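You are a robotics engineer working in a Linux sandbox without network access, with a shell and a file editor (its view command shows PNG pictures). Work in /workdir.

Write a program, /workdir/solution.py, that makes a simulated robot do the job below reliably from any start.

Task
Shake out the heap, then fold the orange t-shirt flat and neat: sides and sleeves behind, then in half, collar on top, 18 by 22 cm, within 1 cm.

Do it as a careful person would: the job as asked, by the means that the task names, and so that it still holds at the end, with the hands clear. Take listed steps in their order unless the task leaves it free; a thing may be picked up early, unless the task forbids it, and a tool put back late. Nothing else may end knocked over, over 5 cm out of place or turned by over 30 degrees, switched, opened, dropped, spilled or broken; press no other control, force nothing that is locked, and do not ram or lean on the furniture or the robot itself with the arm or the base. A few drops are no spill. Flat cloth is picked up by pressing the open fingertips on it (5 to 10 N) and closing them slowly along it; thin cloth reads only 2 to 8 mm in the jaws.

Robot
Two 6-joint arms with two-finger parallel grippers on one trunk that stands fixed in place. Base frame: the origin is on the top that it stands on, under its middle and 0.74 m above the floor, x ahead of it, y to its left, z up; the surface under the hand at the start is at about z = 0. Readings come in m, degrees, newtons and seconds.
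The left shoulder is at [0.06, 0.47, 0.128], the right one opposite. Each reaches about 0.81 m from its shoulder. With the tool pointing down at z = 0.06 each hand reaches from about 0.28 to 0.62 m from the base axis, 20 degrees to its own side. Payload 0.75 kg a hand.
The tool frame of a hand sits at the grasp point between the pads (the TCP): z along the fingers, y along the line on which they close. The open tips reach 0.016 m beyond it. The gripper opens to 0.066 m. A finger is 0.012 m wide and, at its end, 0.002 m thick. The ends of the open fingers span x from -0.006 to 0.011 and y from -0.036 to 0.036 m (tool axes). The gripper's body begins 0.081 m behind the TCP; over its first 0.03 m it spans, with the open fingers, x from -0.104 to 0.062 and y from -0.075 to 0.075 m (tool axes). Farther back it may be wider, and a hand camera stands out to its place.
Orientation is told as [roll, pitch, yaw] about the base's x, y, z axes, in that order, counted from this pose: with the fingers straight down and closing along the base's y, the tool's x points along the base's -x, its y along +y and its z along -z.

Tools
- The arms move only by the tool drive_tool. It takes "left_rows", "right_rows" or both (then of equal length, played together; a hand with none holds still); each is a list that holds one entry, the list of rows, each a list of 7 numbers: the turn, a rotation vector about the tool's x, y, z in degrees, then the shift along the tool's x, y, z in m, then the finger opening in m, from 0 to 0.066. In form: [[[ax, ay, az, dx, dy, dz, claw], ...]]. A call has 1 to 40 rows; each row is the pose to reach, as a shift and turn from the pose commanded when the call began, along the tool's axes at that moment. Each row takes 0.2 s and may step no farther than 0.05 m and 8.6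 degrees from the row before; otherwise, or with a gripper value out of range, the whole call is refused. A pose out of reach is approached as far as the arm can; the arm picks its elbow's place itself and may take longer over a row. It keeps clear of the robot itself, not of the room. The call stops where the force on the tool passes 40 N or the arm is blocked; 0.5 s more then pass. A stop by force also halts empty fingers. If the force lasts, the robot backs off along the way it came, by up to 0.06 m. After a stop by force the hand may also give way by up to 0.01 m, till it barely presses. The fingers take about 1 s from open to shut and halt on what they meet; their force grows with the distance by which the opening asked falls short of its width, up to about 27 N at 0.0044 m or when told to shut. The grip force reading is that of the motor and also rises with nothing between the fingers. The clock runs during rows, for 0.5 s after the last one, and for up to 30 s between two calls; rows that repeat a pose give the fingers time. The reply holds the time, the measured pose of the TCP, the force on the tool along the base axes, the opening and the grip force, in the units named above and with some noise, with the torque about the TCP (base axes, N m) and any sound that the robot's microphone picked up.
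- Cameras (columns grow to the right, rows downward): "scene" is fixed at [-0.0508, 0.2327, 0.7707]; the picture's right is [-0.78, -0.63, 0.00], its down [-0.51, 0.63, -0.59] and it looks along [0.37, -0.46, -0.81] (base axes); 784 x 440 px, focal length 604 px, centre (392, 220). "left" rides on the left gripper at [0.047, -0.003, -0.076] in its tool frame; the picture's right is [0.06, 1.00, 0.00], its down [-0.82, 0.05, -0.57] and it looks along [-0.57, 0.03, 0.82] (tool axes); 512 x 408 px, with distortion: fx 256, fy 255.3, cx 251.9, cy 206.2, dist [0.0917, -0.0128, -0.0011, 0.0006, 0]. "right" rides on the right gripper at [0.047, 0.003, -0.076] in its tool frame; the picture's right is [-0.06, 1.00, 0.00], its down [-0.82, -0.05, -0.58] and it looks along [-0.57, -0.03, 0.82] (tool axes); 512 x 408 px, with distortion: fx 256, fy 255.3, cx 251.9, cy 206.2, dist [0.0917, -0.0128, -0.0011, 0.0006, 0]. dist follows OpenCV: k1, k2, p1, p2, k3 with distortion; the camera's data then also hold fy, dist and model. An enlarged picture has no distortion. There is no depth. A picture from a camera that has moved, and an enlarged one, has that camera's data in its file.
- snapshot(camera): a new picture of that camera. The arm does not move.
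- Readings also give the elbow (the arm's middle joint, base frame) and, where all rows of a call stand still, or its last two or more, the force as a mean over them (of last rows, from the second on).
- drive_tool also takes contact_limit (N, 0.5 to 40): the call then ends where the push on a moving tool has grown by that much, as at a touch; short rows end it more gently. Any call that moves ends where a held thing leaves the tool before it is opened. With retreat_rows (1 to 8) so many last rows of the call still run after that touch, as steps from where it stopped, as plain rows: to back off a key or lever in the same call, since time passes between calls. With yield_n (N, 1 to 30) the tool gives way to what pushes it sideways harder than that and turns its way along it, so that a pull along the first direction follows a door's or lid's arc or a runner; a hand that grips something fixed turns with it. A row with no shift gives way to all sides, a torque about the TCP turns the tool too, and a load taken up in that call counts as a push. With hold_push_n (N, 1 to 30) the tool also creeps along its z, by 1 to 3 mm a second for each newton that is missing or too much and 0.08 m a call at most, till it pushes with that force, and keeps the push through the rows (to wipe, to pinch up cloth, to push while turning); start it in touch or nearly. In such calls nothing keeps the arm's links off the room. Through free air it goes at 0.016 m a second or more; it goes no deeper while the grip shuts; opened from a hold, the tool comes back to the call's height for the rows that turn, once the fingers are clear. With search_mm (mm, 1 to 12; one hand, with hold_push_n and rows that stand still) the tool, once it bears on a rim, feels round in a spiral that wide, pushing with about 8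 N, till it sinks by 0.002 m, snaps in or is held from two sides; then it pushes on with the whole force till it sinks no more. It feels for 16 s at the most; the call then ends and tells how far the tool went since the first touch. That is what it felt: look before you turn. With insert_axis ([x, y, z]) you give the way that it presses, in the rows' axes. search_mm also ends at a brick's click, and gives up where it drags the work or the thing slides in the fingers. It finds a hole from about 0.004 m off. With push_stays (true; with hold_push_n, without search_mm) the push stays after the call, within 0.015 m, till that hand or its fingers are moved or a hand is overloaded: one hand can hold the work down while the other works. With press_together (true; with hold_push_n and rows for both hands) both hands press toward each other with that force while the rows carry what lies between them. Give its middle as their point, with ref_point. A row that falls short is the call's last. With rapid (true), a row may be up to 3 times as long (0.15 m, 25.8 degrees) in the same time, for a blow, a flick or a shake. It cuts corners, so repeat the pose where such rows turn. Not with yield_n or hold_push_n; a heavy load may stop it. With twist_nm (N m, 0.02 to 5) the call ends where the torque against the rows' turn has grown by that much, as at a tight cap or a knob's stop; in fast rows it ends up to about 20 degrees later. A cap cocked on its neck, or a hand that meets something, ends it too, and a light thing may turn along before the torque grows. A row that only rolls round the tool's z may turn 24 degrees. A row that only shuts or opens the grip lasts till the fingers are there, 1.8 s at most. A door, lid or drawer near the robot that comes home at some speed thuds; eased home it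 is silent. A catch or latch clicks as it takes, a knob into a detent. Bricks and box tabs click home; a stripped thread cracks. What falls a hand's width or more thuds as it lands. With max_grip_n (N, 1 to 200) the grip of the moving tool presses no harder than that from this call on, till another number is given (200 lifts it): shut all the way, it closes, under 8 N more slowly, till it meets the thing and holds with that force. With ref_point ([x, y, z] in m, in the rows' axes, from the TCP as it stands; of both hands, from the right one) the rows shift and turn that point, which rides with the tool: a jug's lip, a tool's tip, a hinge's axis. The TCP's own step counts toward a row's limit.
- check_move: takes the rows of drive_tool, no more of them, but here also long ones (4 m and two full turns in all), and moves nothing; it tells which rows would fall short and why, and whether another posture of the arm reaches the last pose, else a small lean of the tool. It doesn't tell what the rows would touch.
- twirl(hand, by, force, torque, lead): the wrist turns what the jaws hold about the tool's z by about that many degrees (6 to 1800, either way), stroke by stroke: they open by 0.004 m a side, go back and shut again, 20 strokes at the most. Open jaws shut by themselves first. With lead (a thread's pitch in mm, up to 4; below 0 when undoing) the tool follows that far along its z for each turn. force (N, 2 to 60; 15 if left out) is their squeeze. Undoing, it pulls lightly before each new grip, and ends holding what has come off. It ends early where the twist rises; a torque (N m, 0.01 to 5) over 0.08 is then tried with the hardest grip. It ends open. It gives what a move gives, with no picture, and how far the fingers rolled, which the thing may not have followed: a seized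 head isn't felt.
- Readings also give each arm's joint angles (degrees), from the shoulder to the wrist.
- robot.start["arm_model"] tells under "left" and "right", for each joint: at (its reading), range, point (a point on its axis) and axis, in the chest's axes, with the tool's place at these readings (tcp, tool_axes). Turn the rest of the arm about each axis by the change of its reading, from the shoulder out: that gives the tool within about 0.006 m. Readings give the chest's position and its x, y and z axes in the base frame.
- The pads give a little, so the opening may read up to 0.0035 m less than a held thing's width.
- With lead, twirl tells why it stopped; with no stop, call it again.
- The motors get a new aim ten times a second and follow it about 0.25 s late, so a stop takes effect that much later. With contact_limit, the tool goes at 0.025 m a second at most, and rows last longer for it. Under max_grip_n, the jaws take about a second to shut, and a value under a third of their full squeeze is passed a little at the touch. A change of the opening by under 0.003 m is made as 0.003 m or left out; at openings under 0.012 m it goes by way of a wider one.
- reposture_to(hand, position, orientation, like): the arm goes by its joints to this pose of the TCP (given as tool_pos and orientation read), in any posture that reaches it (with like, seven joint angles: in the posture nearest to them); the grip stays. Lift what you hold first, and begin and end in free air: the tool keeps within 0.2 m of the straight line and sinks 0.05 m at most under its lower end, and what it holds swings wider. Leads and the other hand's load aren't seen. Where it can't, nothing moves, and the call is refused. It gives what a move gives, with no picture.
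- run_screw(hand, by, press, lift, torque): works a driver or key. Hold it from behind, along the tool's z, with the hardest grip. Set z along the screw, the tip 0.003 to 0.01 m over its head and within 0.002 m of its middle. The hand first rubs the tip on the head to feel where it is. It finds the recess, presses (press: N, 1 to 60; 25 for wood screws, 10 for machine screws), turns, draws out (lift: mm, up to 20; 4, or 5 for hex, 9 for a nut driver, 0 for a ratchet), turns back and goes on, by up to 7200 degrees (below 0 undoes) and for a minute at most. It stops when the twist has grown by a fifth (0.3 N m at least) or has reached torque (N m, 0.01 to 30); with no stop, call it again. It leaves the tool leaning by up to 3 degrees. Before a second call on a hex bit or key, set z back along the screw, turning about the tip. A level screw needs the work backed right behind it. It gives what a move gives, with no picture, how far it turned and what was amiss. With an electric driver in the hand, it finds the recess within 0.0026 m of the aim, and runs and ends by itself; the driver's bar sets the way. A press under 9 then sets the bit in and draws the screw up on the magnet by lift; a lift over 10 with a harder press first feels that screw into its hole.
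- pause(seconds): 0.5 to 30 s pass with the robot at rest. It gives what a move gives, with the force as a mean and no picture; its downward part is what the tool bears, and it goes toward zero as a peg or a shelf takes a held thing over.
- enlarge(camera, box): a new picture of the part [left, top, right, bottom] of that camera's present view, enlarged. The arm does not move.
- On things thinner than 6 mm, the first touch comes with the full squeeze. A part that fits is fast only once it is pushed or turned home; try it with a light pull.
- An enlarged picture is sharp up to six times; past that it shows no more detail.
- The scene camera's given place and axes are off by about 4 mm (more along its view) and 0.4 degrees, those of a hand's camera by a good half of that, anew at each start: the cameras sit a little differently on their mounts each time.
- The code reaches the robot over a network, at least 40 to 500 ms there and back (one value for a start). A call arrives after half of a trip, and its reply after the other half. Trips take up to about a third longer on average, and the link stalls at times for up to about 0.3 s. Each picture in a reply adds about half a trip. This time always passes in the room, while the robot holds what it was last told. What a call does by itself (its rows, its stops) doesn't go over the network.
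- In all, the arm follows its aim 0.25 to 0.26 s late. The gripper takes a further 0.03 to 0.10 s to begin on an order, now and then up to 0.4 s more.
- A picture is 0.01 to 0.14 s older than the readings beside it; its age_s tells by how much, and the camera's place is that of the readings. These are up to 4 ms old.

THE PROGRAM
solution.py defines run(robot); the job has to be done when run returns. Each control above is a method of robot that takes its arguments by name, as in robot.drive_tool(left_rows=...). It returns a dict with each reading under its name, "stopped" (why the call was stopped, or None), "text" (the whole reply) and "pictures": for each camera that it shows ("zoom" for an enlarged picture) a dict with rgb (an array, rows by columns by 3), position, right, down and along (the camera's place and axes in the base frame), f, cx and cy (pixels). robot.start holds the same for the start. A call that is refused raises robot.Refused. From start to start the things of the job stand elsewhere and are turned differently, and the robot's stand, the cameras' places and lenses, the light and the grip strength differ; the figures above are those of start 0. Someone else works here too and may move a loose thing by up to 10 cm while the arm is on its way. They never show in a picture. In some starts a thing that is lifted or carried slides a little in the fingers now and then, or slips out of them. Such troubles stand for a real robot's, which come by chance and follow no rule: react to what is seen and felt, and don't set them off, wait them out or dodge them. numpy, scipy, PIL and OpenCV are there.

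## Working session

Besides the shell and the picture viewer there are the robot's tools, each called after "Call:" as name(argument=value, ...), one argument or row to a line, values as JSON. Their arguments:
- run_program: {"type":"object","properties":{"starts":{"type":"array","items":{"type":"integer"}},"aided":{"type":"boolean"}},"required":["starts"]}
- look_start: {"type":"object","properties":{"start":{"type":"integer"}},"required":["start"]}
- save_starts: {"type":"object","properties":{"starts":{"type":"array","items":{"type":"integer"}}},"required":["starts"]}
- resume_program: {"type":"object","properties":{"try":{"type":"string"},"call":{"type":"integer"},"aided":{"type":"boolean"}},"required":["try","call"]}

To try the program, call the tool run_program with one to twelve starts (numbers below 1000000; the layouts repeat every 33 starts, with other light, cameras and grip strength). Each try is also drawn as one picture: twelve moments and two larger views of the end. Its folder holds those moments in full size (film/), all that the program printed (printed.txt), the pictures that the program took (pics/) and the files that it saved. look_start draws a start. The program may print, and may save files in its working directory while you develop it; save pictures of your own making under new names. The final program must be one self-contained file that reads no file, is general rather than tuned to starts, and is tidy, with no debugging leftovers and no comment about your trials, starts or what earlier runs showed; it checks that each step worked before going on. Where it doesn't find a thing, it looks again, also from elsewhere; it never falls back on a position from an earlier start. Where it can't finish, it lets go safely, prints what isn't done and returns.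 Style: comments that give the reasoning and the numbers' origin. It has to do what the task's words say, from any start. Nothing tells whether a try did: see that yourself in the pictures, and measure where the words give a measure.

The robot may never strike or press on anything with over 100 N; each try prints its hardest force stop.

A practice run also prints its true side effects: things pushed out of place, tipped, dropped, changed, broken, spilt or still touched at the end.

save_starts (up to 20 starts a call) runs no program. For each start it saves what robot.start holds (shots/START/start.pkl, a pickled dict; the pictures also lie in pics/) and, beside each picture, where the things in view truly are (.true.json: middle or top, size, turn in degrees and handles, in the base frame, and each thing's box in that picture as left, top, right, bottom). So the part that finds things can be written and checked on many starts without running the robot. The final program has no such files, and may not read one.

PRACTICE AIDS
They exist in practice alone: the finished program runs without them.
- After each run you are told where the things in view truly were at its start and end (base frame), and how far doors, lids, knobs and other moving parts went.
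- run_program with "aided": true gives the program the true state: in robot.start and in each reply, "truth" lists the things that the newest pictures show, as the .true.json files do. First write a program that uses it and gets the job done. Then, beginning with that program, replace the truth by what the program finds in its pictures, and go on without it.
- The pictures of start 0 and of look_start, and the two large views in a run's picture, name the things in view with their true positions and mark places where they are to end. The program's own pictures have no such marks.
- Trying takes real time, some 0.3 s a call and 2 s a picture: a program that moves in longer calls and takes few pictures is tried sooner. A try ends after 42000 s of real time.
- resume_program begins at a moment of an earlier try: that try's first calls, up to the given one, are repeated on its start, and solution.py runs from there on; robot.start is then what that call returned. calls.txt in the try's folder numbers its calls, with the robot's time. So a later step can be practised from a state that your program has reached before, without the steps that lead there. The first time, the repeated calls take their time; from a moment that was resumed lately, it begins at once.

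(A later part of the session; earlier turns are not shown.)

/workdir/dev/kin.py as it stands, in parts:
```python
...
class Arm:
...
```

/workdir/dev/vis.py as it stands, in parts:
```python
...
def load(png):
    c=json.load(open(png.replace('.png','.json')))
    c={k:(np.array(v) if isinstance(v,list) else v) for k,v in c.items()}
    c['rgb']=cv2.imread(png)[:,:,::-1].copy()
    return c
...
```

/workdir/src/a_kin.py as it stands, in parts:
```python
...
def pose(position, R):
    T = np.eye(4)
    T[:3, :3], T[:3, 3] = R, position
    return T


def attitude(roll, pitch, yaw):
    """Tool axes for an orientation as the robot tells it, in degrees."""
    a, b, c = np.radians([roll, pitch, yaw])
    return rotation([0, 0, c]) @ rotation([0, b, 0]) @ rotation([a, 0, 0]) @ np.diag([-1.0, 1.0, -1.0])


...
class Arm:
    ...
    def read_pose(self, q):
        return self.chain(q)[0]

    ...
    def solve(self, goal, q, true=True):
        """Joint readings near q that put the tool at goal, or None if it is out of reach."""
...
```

```bash
cd /workdir; cat src/b_cal.py; cat dev/lib.py; cat dev/base0.py; cat solution.py
```

```text
# ---------------------------------------------------------------- pictures

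class Grid:
    """A map of the table top: rows run along -x, columns along -y."""

    def __init__(self, cell, x=(0.03, 0.63), y=(-0.42, 0.42)):
        self.cell, self.corner = cell, np.array([x[1], y[1]])
        self.shape = (round((x[1] - x[0]) / cell), round((y[1] - y[0]) / cell))
        self.xy = self.place(np.moveaxis(np.indices(self.shape), 0, -1))

    def place(self, index):
        return self.corner - self.cell * np.asarray(index, float)

    def index(self, xy):
        return (self.corner - np.asarray(xy, float)) / self.cell

    def at(self, image, xy):
        index = np.moveaxis(self.index(xy), -1, 0)
        return ndimage.map_coordinates(image.astype(np.float32), index.reshape(2, -1), order=1).reshape(index.shape[1:])


def disc(radius):
    size = 2 * max(1, round(radius)) + 1
    return cv2.getStructuringElement(cv2.MORPH_ELLIPSE, (size, size))


def blur(image, sigma, weight=None):
    if weight is None:
        return cv2.GaussianBlur(image.astype(np.float32), (0, 0), sigma)
    return blur(image * weight, sigma) / (blur(weight, sigma) + 1e-6)


class View:
    """One picture, with its camera's place as read and as calibrated."""

    def __init__(self, camera, picture, q=None):
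        self.camera, self.q = camera, q
        self.rgb = np.asarray(picture["rgb"], np.float32)
        self.focal = np.array([picture["f"], picture.get("fy", picture["f"])])
        self.centre = np.array([picture["cx"], picture["cy"]])
        self.dist = np.array(picture["dist"] if picture.get("dist") is not None else np.zeros(5), float)
        u, _, vt = np.linalg.svd(np.array([picture[k] for k in ("right", "down", "along")]).T)
        self.read = pose(picture["position"], u @ vt)
        self.true = self.read.copy()
        self.own = np.zeros(6)                  # this view's small turn and shift beyond the arm's offsets
        self.clear = np.ones(self.rgb.shape[:2], np.uint8)

    def mask_fingers(self, tool):
        """Each open finger covers a wedge from its tip down to a corner of the picture."""
        for side in (-1, 1):
            tip = self.pixel(tool[:3, :3] @ [0.008, side * 0.030, TIP + 0.003] + tool[:3, 3], self.read)
            wedge = np.array([[0, -8], [300, 12], [300, 400], [105, 400], [-3, 30]]) * [side, 1] + tip
            cv2.fillPoly(self.clear, [np.round(wedge).astype(np.int32)], 0)

    def pixel(self, points, T=None):
        T = self.true if T is None else T
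        local = (np.asarray(points, np.float32) - T[:3, 3].astype(np.float32)) @ T[:3, :3].astype(np.float32)
        depth = np.maximum(local[..., 2], 1e-3)
        x, y = np.clip(local[..., 0] / depth, -1.5, 1.5), np.clip(local[..., 1] / depth, -1.5, 1.5)
        k1, k2, p1, p2, k3 = self.dist.astype(np.float32)
        r2 = x * x + y * y
        bend = 1 + r2 * (k1 + r2 * (k2 + r2 * k3))
        bent = np.stack([x * bend + 2 * p1 * x * y + p2 * (r2 + 2 * x * x),
                         y * bend + p1 * (r2 + 2 * y * y) + 2 * p2 * x * y], -1)
        return (self.centre - 0.5 + self.focal * bent).astype(np.float32)

    def rays(self, points):
        """Directions, in the camera's axes, in which it sees these points."""
        return (points - self.true[:3, 3]) @ self.true[:3, :3]

    def on_table(self, grid, height=0.0):
        """The picture laid on the map at that height (one or one a cell), and where it is usable."""
        uv = self.pixel(np.dstack([grid.xy, np.broadcast_to(height, grid.shape)]))
        rgb = cv2.remap(self.rgb, uv, None, cv2.INTER_LINEAR, borderMode=cv2.BORDER_REPLICATE)
        return rgb, cv2.remap(self.clear, uv, None, cv2.INTER_NEAREST) > 0


def redness(rgb):
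    """log(red / blue): about 0.7 on the wood, 1.2 on the shirt and 0 on the robot."""
    return np.log((rgb[..., 0] + 3) / (rgb[..., 2] + 3))


def texture(rgb, usable, cell):
    """Detail between 1.5 and 6 mm (weave, grain, crumbs, seams) at an even contrast."""
    robot = (blur(redness(rgb), 1.0) < 0.25) & (rgb[..., 1] < 215)
    robot = cv2.morphologyEx(robot.astype(np.uint8), cv2.MORPH_OPEN, disc(0.004 / cell))
    weight = cv2.erode((usable & (robot == 0)).astype(np.uint8), disc(0.005 / cell)).astype(np.float32)
    light = np.log(rgb[..., 1] + 10)
    fine = max(0.0013, 0.8 * cell) / cell
    detail = blur(light, fine, weight) - blur(light, 4 * fine, weight)
    return weight * detail / np.sqrt(blur(detail ** 2, 5 * fine, weight) + 0.004 ** 2), weight


def orange_blob(view, grid):
    """The largest patch that is clearly redder than the wood round it, or None."""
    rgb, usable = view.on_table(grid)
    red = blur(redness(rgb), 1.0)
    usable = usable & (red > 0.1)
    if usable.sum() * grid.cell ** 2 < 0.05:
        return None
    terms = np.dstack([np.ones(grid.shape), grid.xy, blur(np.log(rgb[..., 1] + 10), 0.03 / grid.cell, usable)])
    wood = usable
    for _ in range(4):
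        over = red - terms @ np.linalg.lstsq(terms[wood], red[wood], rcond=None)[0]
        wood = usable & (over < 0.1) & (over > -0.2)
    blob = cv2.morphologyEx((usable & (over > 0.25)).astype(np.uint8), cv2.MORPH_OPEN, disc(1))
    labels, count = ndimage.label(cv2.morphologyEx(blob, cv2.MORPH_CLOSE, disc(0.02 / grid.cell)))
    if count == 0:
        return None
    blob = ndimage.binary_fill_holes(labels == 1 + np.argmax(np.bincount(labels.ravel())[1:]))
    return blob if blob.sum() * grid.cell ** 2 > 0.004 else None


# ---------------------------------------------------------------- calibration

class Calibration:
    """Finds the joints' offsets and the cameras' seats from pictures of the same table.

    The readings put a hand's camera up to 6 degrees wrong, or 5 cm on the table. A constant offset
    in each joint explains nearly all of it, and all views must agree on where the wood's grain lies.
    Unknowns: for each hand 6 offsets and its camera's turn and shift; then the scene camera's.
    """

    FIRST = {"left": 0, "right": 12, "scene": 24}
    OWN = np.r_[np.radians([0.15] * 3), [0.0005] * 3]       # play that differs from view to view

    def __init__(self, arms):
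        self.arms = arms
        # The spreads are the robot's stated errors. The joints that lift the arm can be off by
        # little, or the fingertips would be centimetres off rather than millimetres.
        hand = np.r_[np.radians([2.5, 1.0, 1.0, 5.0, 2.0, 3.0]), np.radians([0.2] * 3), [0.0016] * 3]
        scene = np.r_[np.radians([0.35] * 3), [0.004, 0.004, 0.008]]
        self.mean = np.zeros(30)
        self.information = np.diag(np.r_[hand, hand, scene] ** -2.0)

    def place(self, view, x=None):
        """Sets the view's true pose; returns how it turns and shifts with each unknown."""
        x = self.mean if x is None else x
        first, T, slope = self.FIRST[view.camera], view.read, np.zeros((6, 30))
        if view.camera != "scene":
            arm = self.arms[view.camera]
            tool, points, axes = arm.chain(view.q + x[first:first + 6])
            T = tool @ np.linalg.inv(arm.read_pose(view.q)) @ T
            slope[:, first:first + 6] = np.vstack([axes.T, np.cross(axes, T[:3, 3] - points).T])
            first += 6
        slope[:3, first:first + 3] = slope[3:, first + 3:first + 6] = T[:3, :3]
        T = T @ pose(x[first + 3:first + 6], rotation(x[first:first + 3]))
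        view.true = pose(T[:3, 3] + view.own[3:], rotation(view.own[:3]) @ T[:3, :3])
        return slope

    def adjust(self, views, matches, x):
        """Least squares, robust to wrong matches. Returns the unknowns and their information.

        A match is (view a, view b, rays in a, rays in b, height, its doubt, covariance on the map).
        """
        size = 30 + 6 * len(views)
        prior = np.zeros((size, size))
        prior[:30, :30] = self.information
        prior[30:, 30:] = np.diag(np.tile(self.OWN, len(views)) ** -2.0)
        for width in (6.0, 3.0, 2.0, 1.5, 1.5):
            slopes = np.zeros((len(views), 6, size))
            for k, view in enumerate(views):
                slopes[k, :, :30] = self.place(view, x)
                slopes[k, :, 30 + 6 * k:36 + 6 * k] = np.eye(6)
            H = prior.copy()
            g = prior @ np.concatenate([x - self.mean] + [view.own for view in views])
            for a, b, rays_a, rays_b, height, doubt, covariance in matches:
                (spot_a, lean_a, J_a), (spot_b, lean_b, J_b) = (
                    self.footprint(views[a], rays_a, height), self.footprint(views[b], rays_b, height))
                parallax = (lean_a - lean_b) * doubt[:, None]
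                W = np.linalg.inv(covariance + parallax[:, :, None] * parallax[:, None, :])
                miss, J = spot_a - spot_b, np.concatenate([J_a, -J_b], 2)
                W /= (1 + np.einsum("ni,nij,nj->n", miss, W, miss) / width ** 2)[:, None, None]
                both, JW = np.vstack([slopes[a], slopes[b]]), np.einsum("nik,nij->njk", J, W)
                H += both.T @ np.einsum("njk,njl->kl", JW, J) @ both
                g += both.T @ np.einsum("njk,nj->k", JW, miss)
            step = -np.linalg.solve(H, g)
            x = x + step[:30]
            for k, view in enumerate(views):
                view.own = view.own + step[30 + 6 * k:36 + 6 * k]
        for view in views:
            self.place(view, x)
        return x, np.linalg.inv(np.linalg.inv(H)[:30, :30])

    @staticmethod
    def footprint(view, rays, height):
        """Where rays meet a height, their lean, and how that spot moves with the camera."""
        rays = rays @ view.true[:3, :3].T
        arm = rays * ((height - view.true[2, 3]) / rays[:, 2])[:, None]
        lean = rays[:, :2] / rays[:, 2:]
        flatten = np.concatenate([np.broadcast_to(np.eye(2), (len(rays), 2, 2)), -lean[:, :, None]], 2)
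        return view.true[:2, 3] + arm[:, :2], lean, np.concatenate([np.cross(arm[:, None], flatten), flatten], 2)

    def blob_matches(self, views):
        """The heap's middle as one rough point that all views share, about 4 cm up."""
        grid, rays = Grid(0.004, (-0.02, 0.62)), {}
        for k, view in enumerate(views):
            blob = orange_blob(view, grid)
            if blob is not None and view.on_table(grid)[1][ndimage.binary_dilation(blob, iterations=2)].mean() > 0.97:
                rays[k] = view.rays(np.r_[grid.xy[blob].mean(0), 0.0][None])
        doubt = np.eye(2)[None] * 0.012 ** 2 * max(1, len(rays) / 2)
        return [(a, b, rays[a], rays[b], np.array([0.04]), np.array([0.01]), doubt) for a in rays for b in rays if a < b]

    def patch_matches(self, views, cell, search, cloth):
        """Matches patches of grain or weave between all pairs of views; cloth tells where that lies."""
        grid = Grid(cell, (0.04, 0.58))
        maps = [texture(*view.on_table(grid), cell) for view in views]
        half, span = 11, round(search / cell)
        full = [cv2.blur(weight, (2 * half + 1,) * 2) for _, weight in maps]
        rim = half + span
        spots = np.mgrid[rim:grid.shape[0] - rim:2 * half, rim:grid.shape[1] - rim:2 * half].reshape(2, -1).T
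        matches = []
        for a in range(len(views)):
            for b in range(a + 1, len(views)):
                found = []
                for r, c in spots[(full[a][tuple(spots.T)] > 0.95) & (full[b][tuple(spots.T)] > 0.8)]:
                    score = cv2.matchTemplate(maps[b][0][r - rim:r + rim + 1, c - rim:c + rim + 1],
                                              maps[a][0][r - half:r + half + 1, c - half:c + half + 1],
                                              cv2.TM_CCORR_NORMED)
                    peak = sharp_peak(score)
                    if peak is not None:
                        found.append((r, c, *(peak[0] - span), *peak[1].ravel()))
                if found:
                    found = np.array(found)
                    here, there = grid.place(found[:, :2]), grid.place(found[:, :2] + found[:, 2:4])
                    on_cloth = cloth(here) | cloth(there)
                    matches.append((a, b, views[a].rays(np.c_[here, np.zeros(len(here))]),
                                    views[b].rays(np.c_[there, np.zeros(len(here))]),
                                    np.where(on_cloth, 0.008, 0.0), np.where(on_cloth, 0.03, 0.0003),
                                    found[:, 4:].reshape(-1, 2, 2) * cell ** 2 * len(views) / 2))
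        return matches

    def update(self, views, first):
        """Registers the views of one look and keeps what they tell. Returns the number of matches."""
        x = self.mean
        for view in views:
            self.place(view)
        rough = self.blob_matches(views) if first else []
        if rough:
            x, _ = self.adjust(views, rough, x)
        levels = [(0.003, 0.036), (0.003, 0.018), (0.002, 0.010)] if first else []
        for cell, search in levels + [(0.0015, 0.006)]:
            grid = Grid(0.004)
            blobs = [blob for blob in (orange_blob(view, grid) for view in views) if blob is not None]
            near = cv2.dilate((sum(blobs, np.zeros(grid.shape)) >= 2).astype(np.uint8), disc(4))
            matches = self.patch_matches(views, cell, search, lambda xy: grid.at(near, xy) > 0.5)
            x, information = self.adjust(views, matches + (rough if search > 0.015 else []), x)
        self.mean, self.information = x, information
        for side, arm in self.arms.items():
            arm.offset = x[self.FIRST[side]:self.FIRST[side] + 6].copy()
        return sum(len(match[2]) for match in matches)


def sharp_peak(score):
    """The best match to a fraction of a cell, with its covariance; grain fixes one direction only."""
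    r, c = np.unravel_index(np.argmax(score), score.shape)
    if not (0 < r < len(score) - 1 and 0 < c < score.shape[1] - 1 and 0.45 < score[r, c] < 0.999):
        return None
    s = score[r - 1:r + 2, c - 1:c + 2].astype(float)
    mixed = (s[0, 2] + s[2, 0] - s[0, 0] - s[2, 2]) / 4
    a, d = 2 * s[1, 1] - s[0, 1] - s[2, 1] + 0.002, 2 * s[1, 1] - s[1, 0] - s[1, 2] + 0.002
    if a * d - mixed ** 2 < 1e-5:
        return None
    spread = np.array([[d, -mixed], [-mixed, a]]) / (a * d - mixed ** 2)
    shift = np.clip(spread @ [s[2, 1] - s[0, 1], s[1, 2] - s[1, 0]] / 2, -1, 1)
    return shift + [r, c], spread * 0.06 * (1.1 - s[1, 1]) + 0.02 * np.eye(2)
import glob, sys, pickle, time
sys.path.insert(0,'/workdir/dev')
for _f in sorted(glob.glob('/workdir/src/*.py')): exec(compile(open(_f).read(),_f,'exec'))
from vis import grid as tile
np.set_printoptions(precision=3,suppress=True,linewidth=190)
def mkview(d):
    h=d['cam']
    if h=='scene': return View(h,d['pic'])
    v=View(h,d['pic'],np.radians(d['read'][h+'_joint angles'])[JOINTS]); v.mask_fingers(pose(d['read'][h+'_tool_pos'],attitude(*d['read'][h+'_orientation']))); return v
def u8(a): return np.clip(a,0,255).astype(np.uint8)
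def cm(v,lo,hi): return cv2.applyColorMap(u8((np.nan_to_num(v,nan=lo)-lo)/(hi-lo)*255),cv2.COLORMAP_TURBO)[:,:,::-1].copy()
import time, os, pickle
import numpy as np, cv2
from scipy.spatial.transform import Rotation as Rot, Slerp
R0 = np.diag([-1., 1., -1.])
def ori(roll=0, pitch=0, yaw=0):
    return Rot.from_euler('xyz', [roll, pitch, yaw], degrees=True).as_matrix() @ R0
def rpy(R):
    return Rot.from_matrix(R @ R0).as_euler('xyz', degrees=True)
class Bot:
    def __init__(s, robot):
        s.r = robot; s.last = robot.start; s.cmd = {}; s.w = {}; s.n = 0
        for h in ('left', 'right'):
            s.cmd[h] = s.pose(h); s.w[h] = 0.066 if s.last[h+'_width'] > 0.02 else 0.0
    def pose(s, h):
        return np.array(s.last[h+'_tool_pos']), ori(*s.last[h+'_orientation'])
    def say(s, tag, t0):
        r = s.last
        print(f"[{tag}] t={r.get('time')} real={time.time()-t0:.1f} stopped={r.get('stopped')} pics={list(r.get('pictures',{}))}")
        for h in ('left', 'right'):
            if h+'_tool_pos' in r:
                print('   ', h, r[h+'_tool_pos'], r[h+'_orientation'], 'F', r[h+'_force'], 'w', r[h+'_width'], r[h+'_finger_force'], 'cmd', np.round(s.cmd[h][0], 4), 'q', r.get(h+'_joint angles'))
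    def rows(s, paths, tag='', **kw):
        args = {}
        for h, path in paths.items():
            p0, Ra = s.cmd[h]
            args[h+'_rows'] = [[[*map(float, np.degrees(Rot.from_matrix(Ra.T @ R).as_rotvec())), *map(float, Ra.T @ (np.array(p)-p0)), float(w)] for p, R, w in path]]
        t0 = time.time()
        s.last = s.r.drive_tool(**args, **kw)
        for h, path in paths.items():
            s.cmd[h] = (np.array(path[-1][0], float), path[-1][1]); s.w[h] = path[-1][2]
        s.say(tag, t0)
        open('replies.txt','a').write(f'--- {tag}\n'+s.last['text']+'\n')
        return s.last
    def move(s, step=0.04, hold=0, tag='', kw={}, **goals):
        n = 1; g = {}
        for h, v in goals.items():
            p, R, w = (list(v)+[None, None])[:3]
            p = s.cmd[h][0] if p is None else np.array(p, float); R = s.cmd[h][1] if R is None else R; w = s.w[h] if w is None else w
            g[h] = (p, R, w)
            n = max(n, int(np.ceil(np.linalg.norm(p-s.cmd[h][0])/step)), int(np.ceil(np.degrees(Rot.from_matrix(s.cmd[h][1].T@R).magnitude())/8)))
        paths = {}
        for h, (p, R, w) in g.items():
            p0, Ra = s.cmd[h]; rv = Rot.from_matrix(Ra.T@R).as_rotvec()
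            paths[h] = [(p0+(p-p0)*min(k/n,1), Ra@Rot.from_rotvec(rv*min(k/n,1)).as_matrix(), w) for k in range(1, n+1+hold)]
        return s.rows(paths, tag, **kw)
    def snap(s, cam, box=None):
        t0 = time.time()
        r = s.r.snapshot(camera=cam) if box is None else s.r.enlarge(camera=cam, box=box)
        print('snap', cam, box, f'{time.time()-t0:.1f}', {k: v['rgb'].shape for k, v in r['pictures'].items()})
        return r
def tool(yaw, tilt=0.):
    # yaw about base z, then the fingers lean by tilt toward the way the camera looks
    return ori(0, -tilt, yaw)
def truth(b):
    t = b.last.get('truth')
    if t: print('   truth', {k: t[0][k] for k in ('own_corners', 'neck', 'lies_open', 'top_z')})
import time, os, pickle
import numpy as np, cv2
from scipy.spatial.transform import Rotation as Rot, Slerp
R0 = np.diag([-1., 1., -1.])
def ori(roll=0, pitch=0, yaw=0):
    return Rot.from_euler('xyz', [roll, pitch, yaw], degrees=True).as_matrix() @ R0
def rpy(R):
    return Rot.from_matrix(R @ R0).as_euler('xyz', degrees=True)
class Bot:
    def __init__(s, robot):
        s.r = robot; s.last = robot.start; s.cmd = {}; s.w = {}; s.n = 0
        for h in ('left', 'right'):
            s.cmd[h] = s.pose(h); s.w[h] = 0.066 if s.last[h+'_width'] > 0.02 else 0.0
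    def pose(s, h):
        return np.array(s.last[h+'_tool_pos']), ori(*s.last[h+'_orientation'])
    def say(s, tag, t0):
        r = s.last
        print(f"[{tag}] t={r.get('time')} real={time.time()-t0:.1f} stopped={r.get('stopped')} pics={list(r.get('pictures',{}))}")
        for h in ('left', 'right'):
            if h+'_tool_pos' in r:
                print('   ', h, r[h+'_tool_pos'], r[h+'_orientation'], 'F', r[h+'_force'], 'w', r[h+'_width'], r[h+'_finger_force'], 'cmd', np.round(s.cmd[h][0], 4), 'q', r.get(h+'_joint angles'))
    def rows(s, paths, tag='', **kw):
        args = {}
        for h, path in paths.items():
            p0, Ra = s.cmd[h]
            args[h+'_rows'] = [[[*map(float, np.degrees(Rot.from_matrix(Ra.T @ R).as_rotvec())), *map(float, Ra.T @ (np.array(p)-p0)), float(w)] for p, R, w in path]]
        t0 = time.time()
        s.last = s.r.drive_tool(**args, **kw)
        for h, path in paths.items():
            s.cmd[h] = (np.array(path[-1][0], float), path[-1][1]); s.w[h] = path[-1][2]
        s.say(tag, t0)
        open('replies.txt','a').write(f'--- {tag}\n'+s.last['text']+'\n')
        return s.last
    def move(s, step=0.04, hold=0, tag='', kw={}, **goals):
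        n = 1; g = {}
        for h, v in goals.items():
            p, R, w = (list(v)+[None, None])[:3]
            p = s.cmd[h][0] if p is None else np.array(p, float); R = s.cmd[h][1] if R is None else R; w = s.w[h] if w is None else w
            g[h] = (p, R, w)
            n = max(n, int(np.ceil(np.linalg.norm(p-s.cmd[h][0])/step)), int(np.ceil(np.degrees(Rot.from_matrix(s.cmd[h][1].T@R).magnitude())/8)))
        paths = {}
        for h, (p, R, w) in g.items():
            p0, Ra = s.cmd[h]; rv = Rot.from_matrix(Ra.T@R).as_rotvec()
            paths[h] = [(p0+(p-p0)*min(k/n,1), Ra@Rot.from_rotvec(rv*min(k/n,1)).as_matrix(), w) for k in range(1, n+1+hold)]
        return s.rows(paths, tag, **kw)
    def snap(s, cam, box=None):
        t0 = time.time()
        r = s.r.snapshot(camera=cam) if box is None else s.r.enlarge(camera=cam, box=box)
        print('snap', cam, box, f'{time.time()-t0:.1f}', {k: v['rgb'].shape for k, v in r['pictures'].items()})
        return r
def tool(yaw, tilt=0.):
    # yaw about base z, then the fingers lean by tilt toward the way the camera looks
    return ori(0, -tilt, yaw)
def truth(b):
    t = b.last.get('truth')
    if t: print('   truth', {k: t[0][k] for k in ('own_corners', 'neck', 'lies_open', 'top_z')})
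import numpy as np, pickle
from scipy.spatial.transform import Rotation as Rot
class Arm:
    def __init__(s, start, h):
        m = start['arm_model'][h]; idx=[0,1,3,4,5,6]
        s.at=np.array(m['at'])[idx]; s.rng=np.array(m['range'])[idx]
        c=np.array(start['chest position'])
        s.pt=np.array(m['point'])[idx]+c; s.ax=np.array(m['axis'])[idx]; s.ax/=np.linalg.norm(s.ax,axis=1)[:,None]
        s.tcp=np.array(m['tcp'])+c; s.R=np.array(m['tool_axes']).T
    def fk(s,q,full=False):
        R=np.eye(3); t=np.zeros(3); pts=[]; axs=[]
        for i in range(6):
            pts.append(R@s.pt[i]+t); axs.append(R@s.ax[i])
            Ri=Rot.from_rotvec(s.ax[i]*np.radians(q[i]-s.at[i])).as_matrix()
            t=t+R@(s.pt[i]-Ri@s.pt[i]); R=R@Ri
        out=(R@s.tcp+t, R@s.R)
        return out+(np.array(pts),np.array(axs)) if full else out
    def ik(s,p,R,q0=None):
        q=np.array(s.at if q0 is None else q0,float)
        for it in range(100):
            pp,RR,pts,axs=s.fk(q,True)
            e=np.r_[p-pp,0.2*Rot.from_matrix(R@RR.T).as_rotvec()]
            if np.linalg.norm(e)<1e-4: break
            J=np.vstack([np.cross(axs,pp-pts).T,0.2*axs.T])
            dq=np.degrees(np.linalg.solve(J.T@J+1e-4*np.eye(6),J.T@e))
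            q=np.clip(q+dq*min(1,15/np.abs(dq).max()),s.rng[:,0],s.rng[:,1])
        return q,np.linalg.norm(e)
def run(robot):
    b = Bot(robot); data = []; moves = []
    T0 = time.time()
    def grab(cam, box=None):
        r = b.snap(cam, box); p = r['pictures']['zoom' if box else cam]
        data.append(dict(cam=cam, pic=p, read={k: v for k, v in b.last.items() if k not in ('pictures',)}, box=box))
    def both(p, o, w=None, **k):
        before = {k_: v for k_, v in b.last.items() if k_ != 'pictures'}
        b.move(left=(p, ori(*o), w), right=([p[0], -p[1], p[2]], ori(-o[0], o[1], -o[2]), w), **k)
        moves.append((before, {k_: v for k_, v in b.last.items() if k_ != 'pictures'}, dict(b.cmd)))
    both([0.22, 0.36, 0.33], (-10, 10, 0), hold=1); grab('scene'); grab('left'); grab('right')
    for p, o in [([0.20,0.14,0.38], (-20,12,0)), ([0.33,0.14,0.35], (-20,25,0)), ([0.42,0.17,0.28], (-5,20,-40)), ([0.30,0.19,0.34], (0,0,-90)), ([0.17,0.19,0.28], (0,0,-50))]:
        both(p, o, hold=1); grab('left'); grab('right')
    both([0.25, 0.30, 0.15], (0, 0, -90), 0.04)
    both([0.25, 0.30, 0.04], (0, 0, -90))
    for z in (0.025, 0.016, 0.010, 0.004):
        both([0.25, 0.30, z], (0, 0, -90), hold=2)
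    grab('left'); grab('right')
    both([0.25, 0.30, 0.004], (0, 0, -90), 0.0, hold=3)
    grab('left'); grab('right')
    both([0.25, 0.30, 0.05], (0, 0, -90), 0.0, hold=1)
    both([0.45, 0.30, 0.05], (0, 0, -90), 0.0)
    both([0.45, 0.30, 0.05], (0, 0, -90), 0.04, hold=2)
    both([0.45, 0.30, 0.008], (0, 0, -90), hold=2, step=0.015)
    both([0.40, 0.30, 0.10], (0, 0, -60), hold=2)
    pickle.dump((robot.start, data, moves), open('calib.pkl', 'wb'))
    print('wall', T0, time.time())
```

View /workdir/start0/pics/000_scene.png

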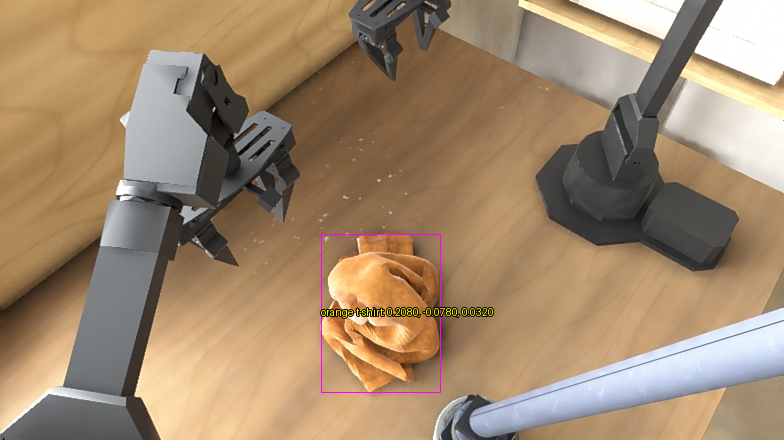

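```bash
cd /workdir; ls runs/008_start0 runs/008_start0/pics runs/009_start0 | head -120; cat runs/008_start0/calls.txt; cat dev/vis.py dev/views.py
```

```text
runs/008_start0:
calls.txt
film
film.png
pics
printed.txt
replies.txt
solution.py

runs/008_start0/pics:
022_scene.json
022_scene.png
025_scene.json
025_scene.png
028_scene.json
028_scene.png
030_left.json
030_left.png
031_right.json
031_right.png
032_scene.json
032_scene.png

runs/009_start0:
calib.pkl
calls.txt
film
film.png
pics
printed.txt
replies.txt
solution.py
1 3.6 s drive_tool
2 5.0 s drive_tool
3 5.0 s snapshot
4 5.1 s snapshot
5 6.1 s drive_tool
6 7.7 s drive_tool
7 7.8 s snapshot
8 7.9 s snapshot
9 14.3 s drive_tool
10 14.4 s snapshot
11 14.5 s snapshot
12 16.2 s drive_tool
13 16.3 s snapshot
14 18.9 s drive_tool
15 19.9 s drive_tool
16 21.8 s drive_tool
17 21.9 s snapshot
18 23.3 s drive_tool
19 25.3 s drive_tool
20 25.4 s snapshot
21 27.2 s drive_tool
22 28.8 s drive_tool
23 28.9 s snapshot
24 32.1 s drive_tool
25 32.1 s snapshot
26 32.2 s snapshot
27 32.4 s snapshot
28 33.2 s drive_tool
import numpy as np, cv2, json, pickle
def load(png):
    c=json.load(open(png.replace('.png','.json')))
    c={k:(np.array(v) if isinstance(v,list) else v) for k,v in c.items()}
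    c['rgb']=cv2.imread(png)[:,:,::-1].copy()
    return c
def project(c,P):
    d=np.asarray(P,float)-c['position']
    z=d@c['along']; zz=np.where(z>1e-3,z,np.nan)
    x=d@c['right']/zz; y=d@c['down']/zz
    if c.get('dist') is not None:
        k1,k2,p1,p2,k3=c['dist']; r2=x*x+y*y; r2=np.where(r2<2.5,r2,np.nan); g=1+r2*(k1+r2*(k2+r2*k3))
        x,y=x*g+2*p1*x*y+p2*(r2+2*x*x), y*g+p1*(r2+2*y*y)+2*p2*x*y
    return np.stack([c['cx']+c['f']*x, c['cy']+c.get('fy',c['f'])*y],-1)
def top(c,x0=-0.2,x1=0.7,y0=-0.65,y1=0.65,res=0.002,z=0.,grid=True):
    xs=np.arange(x1,x0,-res); ys=np.arange(y1,y0,-res)
    X,Y=np.meshgrid(xs,ys,indexing='ij')
    uv=np.nan_to_num(project(c,np.stack([X,Y,np.full_like(X,z)],-1)),nan=-100).astype(np.float32)
    im=cv2.remap(c['rgb'],uv[...,0]-0.5,uv[...,1]-0.5,cv2.INTER_LINEAR)
    if grid:
        for x in np.arange(np.ceil(x0*10)/10,x1,0.1):
            r=int(round((x1-x)/res)); im[r:r+1,::4]=(0,255,255); cv2.putText(im,f'{x:.1f}',(0,r),0,0.35,(0,255,255))
        for y in np.arange(np.ceil(y0*10)/10,y1,0.1):
            r=int(round((y1-y)/res)); im[::4,r:r+1]=(0,255,255); cv2.putText(im,f'{y:.1f}',(r,10),0,0.35,(0,255,255))
    return im
def grid(ims,cols,out='/tmp/m.png'):
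    h=max(i.shape[0] for i in ims); w=max(i.shape[1] for i in ims)
    rows=(len(ims)+cols-1)//cols
    m=np.zeros((rows*h,cols*w,3),np.uint8)
    for k,i in enumerate(ims):
        if i.ndim==2: i=np.dstack([i]*3)
        m[k//cols*h:k//cols*h+i.shape[0],k%cols*w:k%cols*w+i.shape[1]]=i
    cv2.imwrite(out,m[:,:,::-1])
import sys; sys.path.insert(0,'/workdir/dev')
from vis import *; from kin import Arm; from base0 import ori
from scipy.spatial.transform import Rotation as Rot
st=pickle.load(open('/workdir/shots/0/start.pkl','rb'))
a=Arm(st,'left')
pic=st['pictures']['left']; p0=np.array(st['left_tool_pos']); R0=ori(*st['left_orientation'])
rgb=pic['rgb'].astype(np.float32); free=((rgb[...,0]-rgb[...,2])/(rgb[...,0]+5)>0.2).astype(np.uint8); free=cv2.erode(cv2.morphologyEx(free,cv2.MORPH_CLOSE,np.ones((9,9))),np.ones((9,9)))
def view(p,R):
    c=dict(pic); T=R@R0.T
    for k in('right','down','along'): c[k]=T@pic[k]
    c['position']=p+T@(pic['position']-p0); c['rgb']=np.dstack([free*200]*3); return c
if __name__=='__main__':
    ims=[]
    for p,o in eval(sys.argv[1]):
        R=ori(*o); q,e=a.ik(np.array(p),R); c=view(np.array(p),R); print(p,o,q.round(0),round(e,4),c['position'].round(3))
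        ims.append(top(c,0,0.65,-0.4,0.4,0.002))
    grid(ims,4)
```

View /workdir/runs/008_start0/film.png

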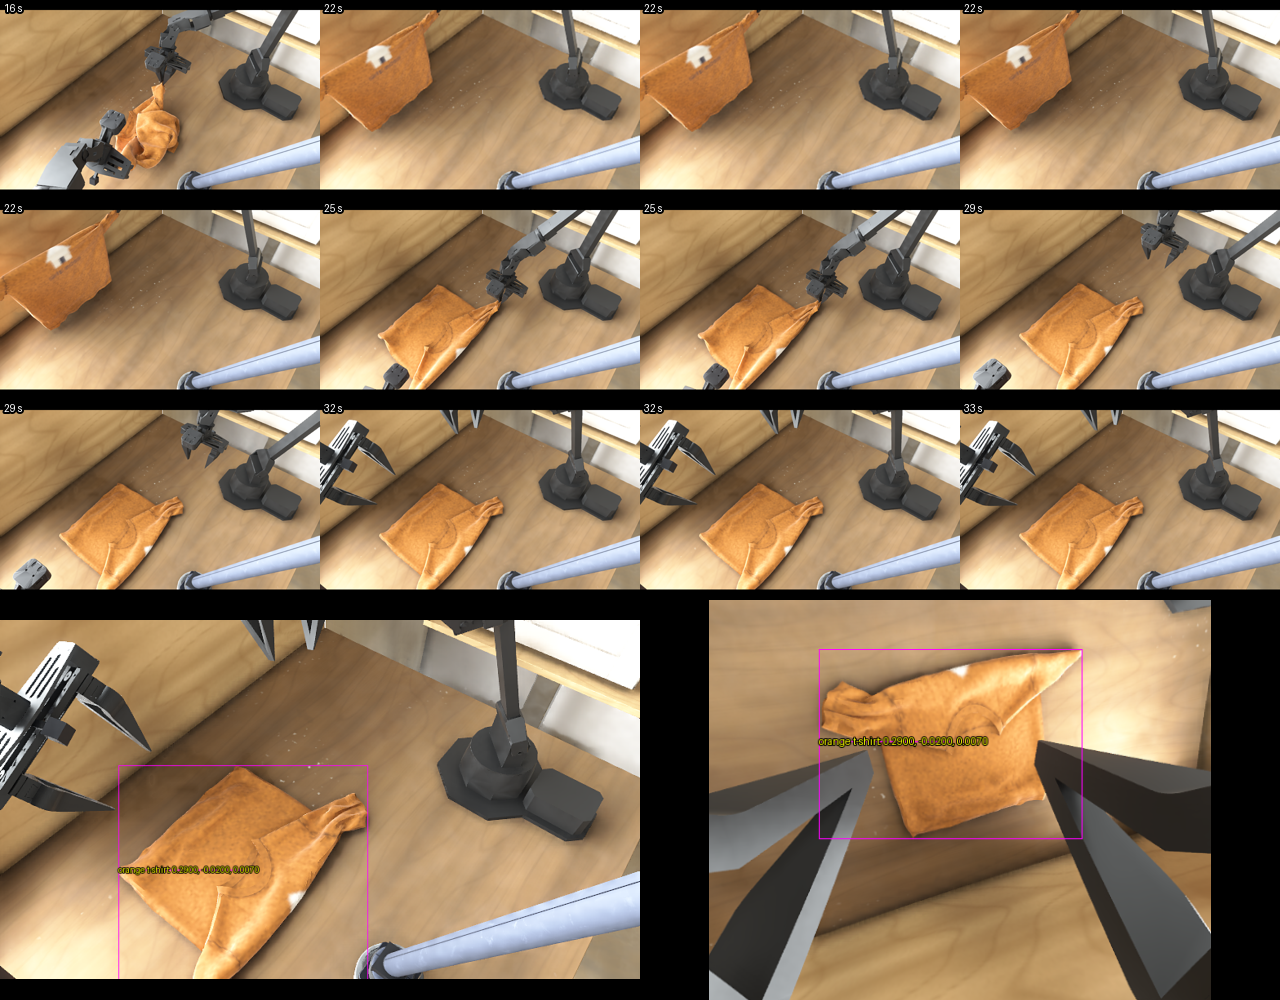

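```bash
cd /workdir; cat > /tmp/lag.py <<'E'
import sys; sys.path.insert(0,'/workdir/dev')
from lib import *
from scipy.optimize import least_squares
for s in (1,2,13,21):
    start,data,moves=pickle.load(open(f'runs/010_start{s}/calib.pkl','rb'))
    for h in SIDES:
        arm=Arm(start,h)
        print('start',s,h,start[h+'_tool_pos'],start[h+'_orientation'])
        T0=pose(start[h+'_tool_pos'],attitude(*start[h+'_orientation']))
        E=pose(T0[:3,3],attitude(0,0,0))@np.linalg.inv(T0)
        for b,a,cmd in moves:
            qa=np.radians(a[h+'_joint angles'])[JOINTS]; qb=np.radians(b[h+'_joint angles'])[JOINTS]
            Tm=pose(a[h+'_tool_pos'],attitude(*a[h+'_orientation']))
            C=pose(*cmd[h])
            qc=arm.solve(C,qa,False); qm=arm.solve(Tm,qa,False)
            if qc is None or qm is None: print('  none'); continue
            if s in(1,21): print('  dq',np.degrees(qa-qb).round(1),' lag',np.degrees(qc-qm).round(2),'model err',np.round(gap(arm.read_pose(qa),Tm),4), ((C[:3,3]-Tm[:3,3])*1000).round(1), 'reach' in a['text'])
E
python3 /tmp/lag.py; python3 - <<'E'
import pickle
for s in range(0,32,3):
    st=pickle.load(open(f'/workdir/shots/{s}/start.pkl','rb')); print(s,[ (st[h+'_tool_pos'],st[h+'_orientation']) for h in('left','right')])
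E
```

```text
start 1 left [0.3342, 0.1162, 0.2662] [1.0, 0.7, -0.2]
  dq [-31.6 -46.7  42.2  14.4   7.8 -25.1]  lag [ 0.63  0.52 -0.08 -0.25  0.09  0.49] model err [0.001 0.129] [ 0.7 -1.6 -1.5] False
  dq [ 34.6  22.9 -29.5   6.9  -9.4  38.2]  lag [ 0.43  0.87 -0.93  0.22 -0.12  0.35] model err [0.001 0.101] [-0.2 -5.5  0. ] False
  dq [-18.5  25.  -26.   14.7  14.4  -6.2]  lag [ 0.09  0.56 -0.53  0.09  0.09 -0.03] model err [0.001 0.104] [ 1.1 -1.8 -1.6] False
  none
  none
  none
  dq [ -2.7 -35.3  78.3  -6.6 -37.3 -63.4]  lag [  1.92 -12.33  19.02 -25.23 -14.53 -43.76] model err [0.001 0.116] [ 11.3  90.3 -55. ] False
  dq [  7.9   3.2  15.4   2.8 -21.1  -1.7]  lag [ -5.88  -4.51  16.69 -28.07 -17.58 -42.07] model err [0.    0.028] [ 48.5 114.5 -69.9] False
  dq [ 1.2  1.4  1.4  0.8 -3.  -0.4]  lag [ -6.99  -3.52  16.5  -28.84 -18.11 -41.62] model err [0.    0.068] [ 52.7 118.9 -71.2] False
  dq [ 0.6  0.9  0.8  0.4 -1.7 -0.4]  lag [ -7.69  -2.94  16.34 -29.23 -18.54 -41.38] model err [0.   0.07] [ 55.6 121.  -71.6] False
  dq [ 0.5  0.5  0.6  0.4 -1.1 -0.2]  lag [ -8.2   -2.4   16.18 -29.69 -18.86 -41.16] model err [0.001 0.102] [ 58.2 122.7 -72.6] False
  dq [ 0.6  0.6  0.4  0.4 -1.2 -0.1]  lag [ -8.73  -2.05  16.24 -30.05 -19.19 -41.02] model err [0.001 0.064] [ 60.  125.1 -73.4] False
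  dq [0.  0.1 0.  0.  0.  0. ]  lag [ -8.77  -2.02  16.1  -30.1  -19.06 -40.99] model err [0.    0.092] [ 60.5 124.9 -72.9] False
  dq [-2.9 -2.9 -3.4 -2.3  8.6  0.8]  lag [ -5.86  -6.49  16.04 -27.79 -16.84 -41.81] model err [0.  0.1] [ 51.5 111.3 -58.5] False
  dq [-31.2  13.2   0.6  -5.4  -2.  -31.3]  lag [  7.08   8.5  -22.78 -22.34  -4.91 -28.78] model err [0.001 0.01 ] [135.4 -21.8  19.2] False
  dq [-0.1  0.3 -0.3  0.   0.1 -0.4]  lag [  7.19   8.11 -22.47 -22.34  -4.94 -28.35] model err [0.    0.007] [133.9 -21.9  20.2] False
  dq [-0.3  0.2  0.8  0.9 -2.2 -0.4]  lag [  7.44  11.95 -20.59 -23.2   -9.43 -28.02] model err [0.   0.06] [131.4 -21.1 -16.6] False
  dq [ 1.1 -9.4 -9.2 -1.9 17.7 38.6]  lag [  9.3    5.65  -7.29 -21.26 -15.55 -33.55] model err [0.    0.138] [ 80.2 -14.1 -22.1] False
start 1 right [0.2997, -0.1872, 0.2851] [-0.7, 0.7, 0.3]
  dq [-28.9 -29.4  21.9  14.4  11.2 -22.5]  lag [ 0.46 -0.05  0.11 -0.3   0.28  0.56] model err [0.    0.058] [-1.7 -0.1 -0.5] False
  dq [ 34.5  22.7 -29.4   6.8  -9.1  37.9]  lag [ 0.35  0.57 -0.77  0.21 -0.18  0.7 ] model err [0.001 0.139] [-0.5  4.3  1. ] False
  dq [-18.5  25.1 -26.6  14.7  15.   -6. ]  lag [ 0.07  0.15  0.08  0.05 -0.42  0.25] model err [0.   0.13] [ 0.8  1.9 -1.3] False
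  none
  none
  none
  dq [ -3.8 -34.4  78.4  -6.7 -38.  -63.6]  lag [  1.38 -12.78  19.52 -23.76 -13.93 -40.9 ] model err [0.    0.104] [  7.4 -91.2 -52.6] False
  dq [  7.5   3.5  14.9   2.5 -20.5  -1.6]  lag [ -6.08  -5.3   17.75 -26.37 -17.61 -39.31] model err [0.   0.03] [  42.9 -114.9  -68.4] False
  dq [ 1.   1.3  1.7  0.7 -3.2 -0.4]  lag [ -7.09  -4.22  17.23 -27.13 -17.96 -38.75] model err [0.    0.153] [  47.4 -118.3  -68.4] False
  dq [ 0.8  0.8  0.7  0.5 -1.7 -0.2]  lag [ -7.84  -3.62  17.21 -27.59 -18.41 -38.59] model err [0.    0.071] [  50.3 -121.3  -69.5] False
  dq [ 0.3  0.6  0.5  0.4 -1.2 -0.3]  lag [ -8.2   -3.14  17.02 -27.93 -18.66 -38.38] model err [0.001 0.116] [  52.  -122.4  -69.9] False
  dq [ 0.6  0.6  0.4  0.3 -1.  -0.1]  lag [ -8.82  -2.68  17.01 -28.27 -19.01 -38.29] model err [0.001 0.039] [  54.6 -124.7  -70.9] False
  dq [ 0.1  0.   0.1  0.1  0.  -0.3]  lag [ -8.82  -2.72  16.9  -28.39 -18.99 -37.99] model err [0.001 0.109] [  55.1 -124.5  -70.4] False
  dq [-3.2 -3.1 -3.3 -1.9  8.3  0.7]  lag [ -5.71  -6.94  16.8  -26.42 -16.51 -38.65] model err [0.    0.096] [  44.7 -111.2  -57.6] False
  dq [-30.3  14.5  -2.3  -4.9  -1.3 -29.9]  lag [  6.34   6.81 -19.24 -21.58  -5.12 -27.  ] model err [0.    0.088] [118.4  14.9  17.7] False
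  dq [ 0.   0.3 -0.4 -0.1  0.1 -0.5]  lag [  6.36   6.45 -18.87 -21.39  -5.27 -26.6 ] model err [0.001 0.125] [117.1  15.1  18.5] False
  dq [ 0.1 -0.2  1.3  0.4 -3.   0.2]  lag [  6.19  10.71 -17.47 -21.85  -8.95 -26.78] model err [0.001 0.064] [115.2  13.8 -17.9] False
  dq [ 1.2 -9.9 -8.1 -1.5 17.4 37.8]  lag [  8.06   4.84  -5.18 -20.33 -14.72 -31.57] model err [0.    0.023] [ 69.9   7.1 -24.3] False
start 2 left [0.3524, 0.2245, 0.2353] [0.7, 0.9, -0.2]
  none
  none
  none
start 2 right [0.3466, -0.0595, 0.2333] [-1.1, 0.8, 0.4]
  none
  none
start 13 left [0.312, 0.1669, 0.2578] [0.9, 0.8, -0.4]
  none
  none
  none
start 13 right [0.3237, -0.1396, 0.235] [-0.9, 0.7, 0.1]
  none
  none
  none
start 21 left [0.336, 0.2492, 0.2353] [0.7, 0.9, -0.2]
  dq [-17.9 -24.9   7.   14.4  21.8 -11.5]  lag [ 0.44 -0.1   0.01 -0.19  0.18  0.49] model err [0.    0.063] [-1.5 -0.3  0.2] False
  dq [ 34.7  22.7 -29.9   6.6  -9.2  38.3]  lag [ 0.12  0.49 -0.58  0.53 -0.19  0.11] model err [0.    0.116] [-0.4 -3.8  0.8] False
  dq [-18.7  25.2 -25.8  14.8  14.3  -6.6]  lag [ 0.1   0.   -0.43  0.26  0.23  0.26] model err [0.001 0.106] [-1.4 -0.4  2.2] False
  none
  none
  none
  dq [ -2.5 -35.   78.4  -6.  -37.6 -62. ]  lag [ -0.83 -13.03  20.01 -24.06 -13.47 -45.7 ] model err [0.   0.06] [ 15.4 101.4 -53.9] False
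  dq [  7.8   3.8  14.9   2.6 -21.   -1.3]  lag [ -8.71  -5.73  18.23 -26.56 -16.58 -44.38] model err [0.    0.144] [ 52.2 126.2 -67.9] False
  dq [ 1.   1.1  1.5  0.7 -2.9 -0.5]  lag [ -9.62  -4.58  17.83 -27.39 -17.2  -43.92] model err [0.001 0.133] [ 56.8 129.2 -69.2] False
  dq [ 0.6  0.9  0.8  0.4 -1.6 -0.3]  lag [-10.24  -3.97  17.79 -27.83 -17.73 -43.54] model err [0.001 0.102] [ 59.4 131.5 -70.2] False
  dq [ 0.3  0.6  0.3  0.3 -1.1 -0.2]  lag [-10.52  -3.56  17.81 -28.13 -18.13 -43.34] model err [0.001 0.118] [ 60.3 132.9 -71.1] False
  dq [ 0.3  0.7  0.6  0.4 -1.2 -0.5]  lag [-10.87  -3.21  17.64 -28.5  -18.37 -42.87] model err [0.001 0.075] [ 61.9 134.  -70.8] False
  dq [ 0.2  0.   0.1  0.  -0.2 -0.2]  lag [-11.06  -3.19  17.52 -28.43 -18.09 -42.77] model err [0.    0.083] [ 62.5 134.3 -70.2] False
  dq [-2.8 -3.3 -3.1 -2.2  8.3  1.4]  lag [ -8.31  -7.22  17.15 -26.17 -15.6  -44.05] model err [0.    0.141] [ 53.7 120.5 -56.8] False
  dq [-30.8  11.8   1.4  -4.3  -2.  -31.3]  lag [  4.32   9.12 -22.45 -21.96  -3.61 -31.09] model err [0.    0.085] [135.5  -9.   16.9] False
  dq [-0.2  0.2 -0.2  0.1 -0.1 -0.5]  lag [  4.38   8.94 -22.33 -22.05  -3.4  -30.67] model err [0.001 0.055] [134.2  -8.7  17.6] False
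  dq [-0.3  0.5  0.9  1.1 -2.7 -1. ]  lag [  4.71  12.55 -20.62 -23.13  -7.38 -29.63] model err [0.    0.046] [131.2  -7.8 -17.3] False
  dq [  1.6 -10.   -8.7  -2.   17.7  39.2]  lag [  6.14   6.77  -7.69 -21.16 -13.55 -35.67] model err [0.001 0.128] [ 84.6   1.  -24.3] False
start 21 right [0.2861, -0.028, 0.2332] [-1.1, 0.7, 0.4]
  dq [-42.5 -58.1  56.2  14.8   5.3 -35.7]  lag [ 0.79 -0.5  -0.12 -0.66  0.96  0.65] model err [0.    0.043] [-5.1 -1.6  1.9] False
  dq [ 34.1  21.8 -29.6   6.7  -8.3  37.7]  lag [ 1.15  1.01 -0.83 -0.14 -0.38  1.02] model err [0.001 0.102] [-2.4  8.  -1.6] False
  dq [-18.   24.6 -25.3  14.8  14.2  -6.1]  lag [ 0.36  0.96 -1.1  -0.39  0.09  0.5 ] model err [0.    0.077] [ 2.1  3.5 -2.8] False
  none
  none
  none
  dq [ -3.8 -34.5  77.9  -6.7 -35.7 -63.9]  lag [  1.77 -12.19  19.6  -24.26 -14.93 -40.67] model err [0.    0.061] [  9.7 -88.7 -57.3] False
  dq [  7.7   3.5  15.3   2.4 -21.1  -1.7]  lag [ -5.99  -4.76  17.47 -26.72 -17.91 -38.98] model err [0.    0.088] [  44.9 -113.8  -70.6] False
  dq [ 1.2  1.3  1.6  0.9 -3.2 -0.3]  lag [ -7.19  -3.64  17.04 -27.48 -18.35 -38.76] model err [0.    0.055] [  50.2 -117.9  -71.3] False
  dq [ 0.5  0.7  1.   0.4 -1.7 -0.4]  lag [ -7.71  -2.87  16.78 -27.93 -18.84 -38.36] model err [0.001 0.017] [  52.8 -119.3  -72.3] False
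  dq [ 0.7  0.6  0.5  0.4 -1.2  0. ]  lag [ -8.42  -2.46  16.65 -28.3  -19.01 -38.27] model err [0.    0.121] [  55.9 -121.7  -72.6] False
  dq [ 0.4  0.5  0.7  0.4 -1.3 -0.4]  lag [ -8.81  -1.93  16.22 -28.7  -19.12 -37.87] model err [0.001 0.104] [  58.2 -122.2  -72.2] False
  dq [ 0.1  0.1  0.1  0.  -0.2  0. ]  lag [ -8.87  -1.95  16.14 -28.76 -18.91 -37.81] model err [0.    0.089] [  58.4 -122.5  -71.7] False
  dq [-2.6 -3.5 -3.8 -2.3  8.9  1.8]  lag [ -6.22  -5.8   16.41 -26.48 -16.99 -39.64] model err [0.   0.04] [  49.9 -110.3  -62.1] False
  dq [-31.2  15.1  -2.   -4.8  -1.7 -31.7]  lag [  6.71   7.19 -19.8  -21.69  -5.26 -26.25] model err [0.    0.102] [120.8  17.3  17.2] False
  dq [-0.1  0.3 -0.3  0.   0.  -0.2]  lag [  6.69   6.91 -19.52 -21.61  -5.17 -26.08] model err [0.    0.083] [119.3  17.   18. ] False
  dq [ 0.1  0.6  1.8  1.4 -4.  -0.6]  lag [  6.68  10.47 -18.69 -23.    -7.88 -25.43] model err [0.  0.1] [118.7  14.8 -12.7] False
  dq [ 1.3 -9.4 -8.9 -2.4 18.1 38.3]  lag [  8.42   4.06  -5.52 -20.67 -14.44 -30.76] model err [0.001 0.096] [ 70.1   8.2 -18.8] False
0 [([0.2859, 0.0372, 0.2576], [1.1, 0.6, -0.5]), ([0.319, -0.2703, 0.2733], [-0.6, 0.9, 0.2])]
3 [([0.3302, 0.125, 0.2339], [1.0, 0.9, -0.3]), ([0.3257, -0.1332, 0.2343], [-1.0, 0.8, 0.4])]
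6 [([0.3285, 0.1298, 0.2346], [0.9, 0.7, -0.3]), ([0.3286, -0.1277, 0.271], [-1.0, 0.8, 0.4])]
9 [([0.339, 0.0984, 0.234], [1.0, 0.8, -0.4]), ([0.3084, -0.1714, 0.2352], [-0.9, 0.7, 0.3])]
12 [([0.348, 0.0578, 0.2329], [1.2, 0.8, -0.4]), ([0.3801, -0.2714, 0.236], [-0.6, 0.9, 0.1])]
15 [([0.3053, 0.1788, 0.2356], [0.8, 0.7, -0.3]), ([0.3478, -0.0535, 0.2329], [-1.1, 0.8, 0.4])]
18 [([0.3197, 0.1506, 0.2348], [0.9, 0.8, -0.3]), ([0.331, -0.1208, 0.2568], [-1.0, 0.8, 0.3])]
21 [([0.336, 0.2492, 0.2353], [0.7, 0.9, -0.2]), ([0.2861, -0.028, 0.2332], [-1.1, 0.7, 0.4])]
24 [([0.343, 0.0833, 0.2617], [1.1, 0.8, -0.4]), ([0.344, -0.237, 0.2637], [-0.8, 1.0, 0.2])]
27 [([0.3289, 0.1274, 0.2341], [1.0, 0.8, -0.3]), ([0.3121, -0.1646, 0.2346], [-0.9, 0.8, 0.2])]
30 [([0.3173, 0.1558, 0.2679], [0.8, 0.7, -0.3]), ([0.3117, -0.1642, 0.2351], [-0.9, 0.8, 0.3])]
```

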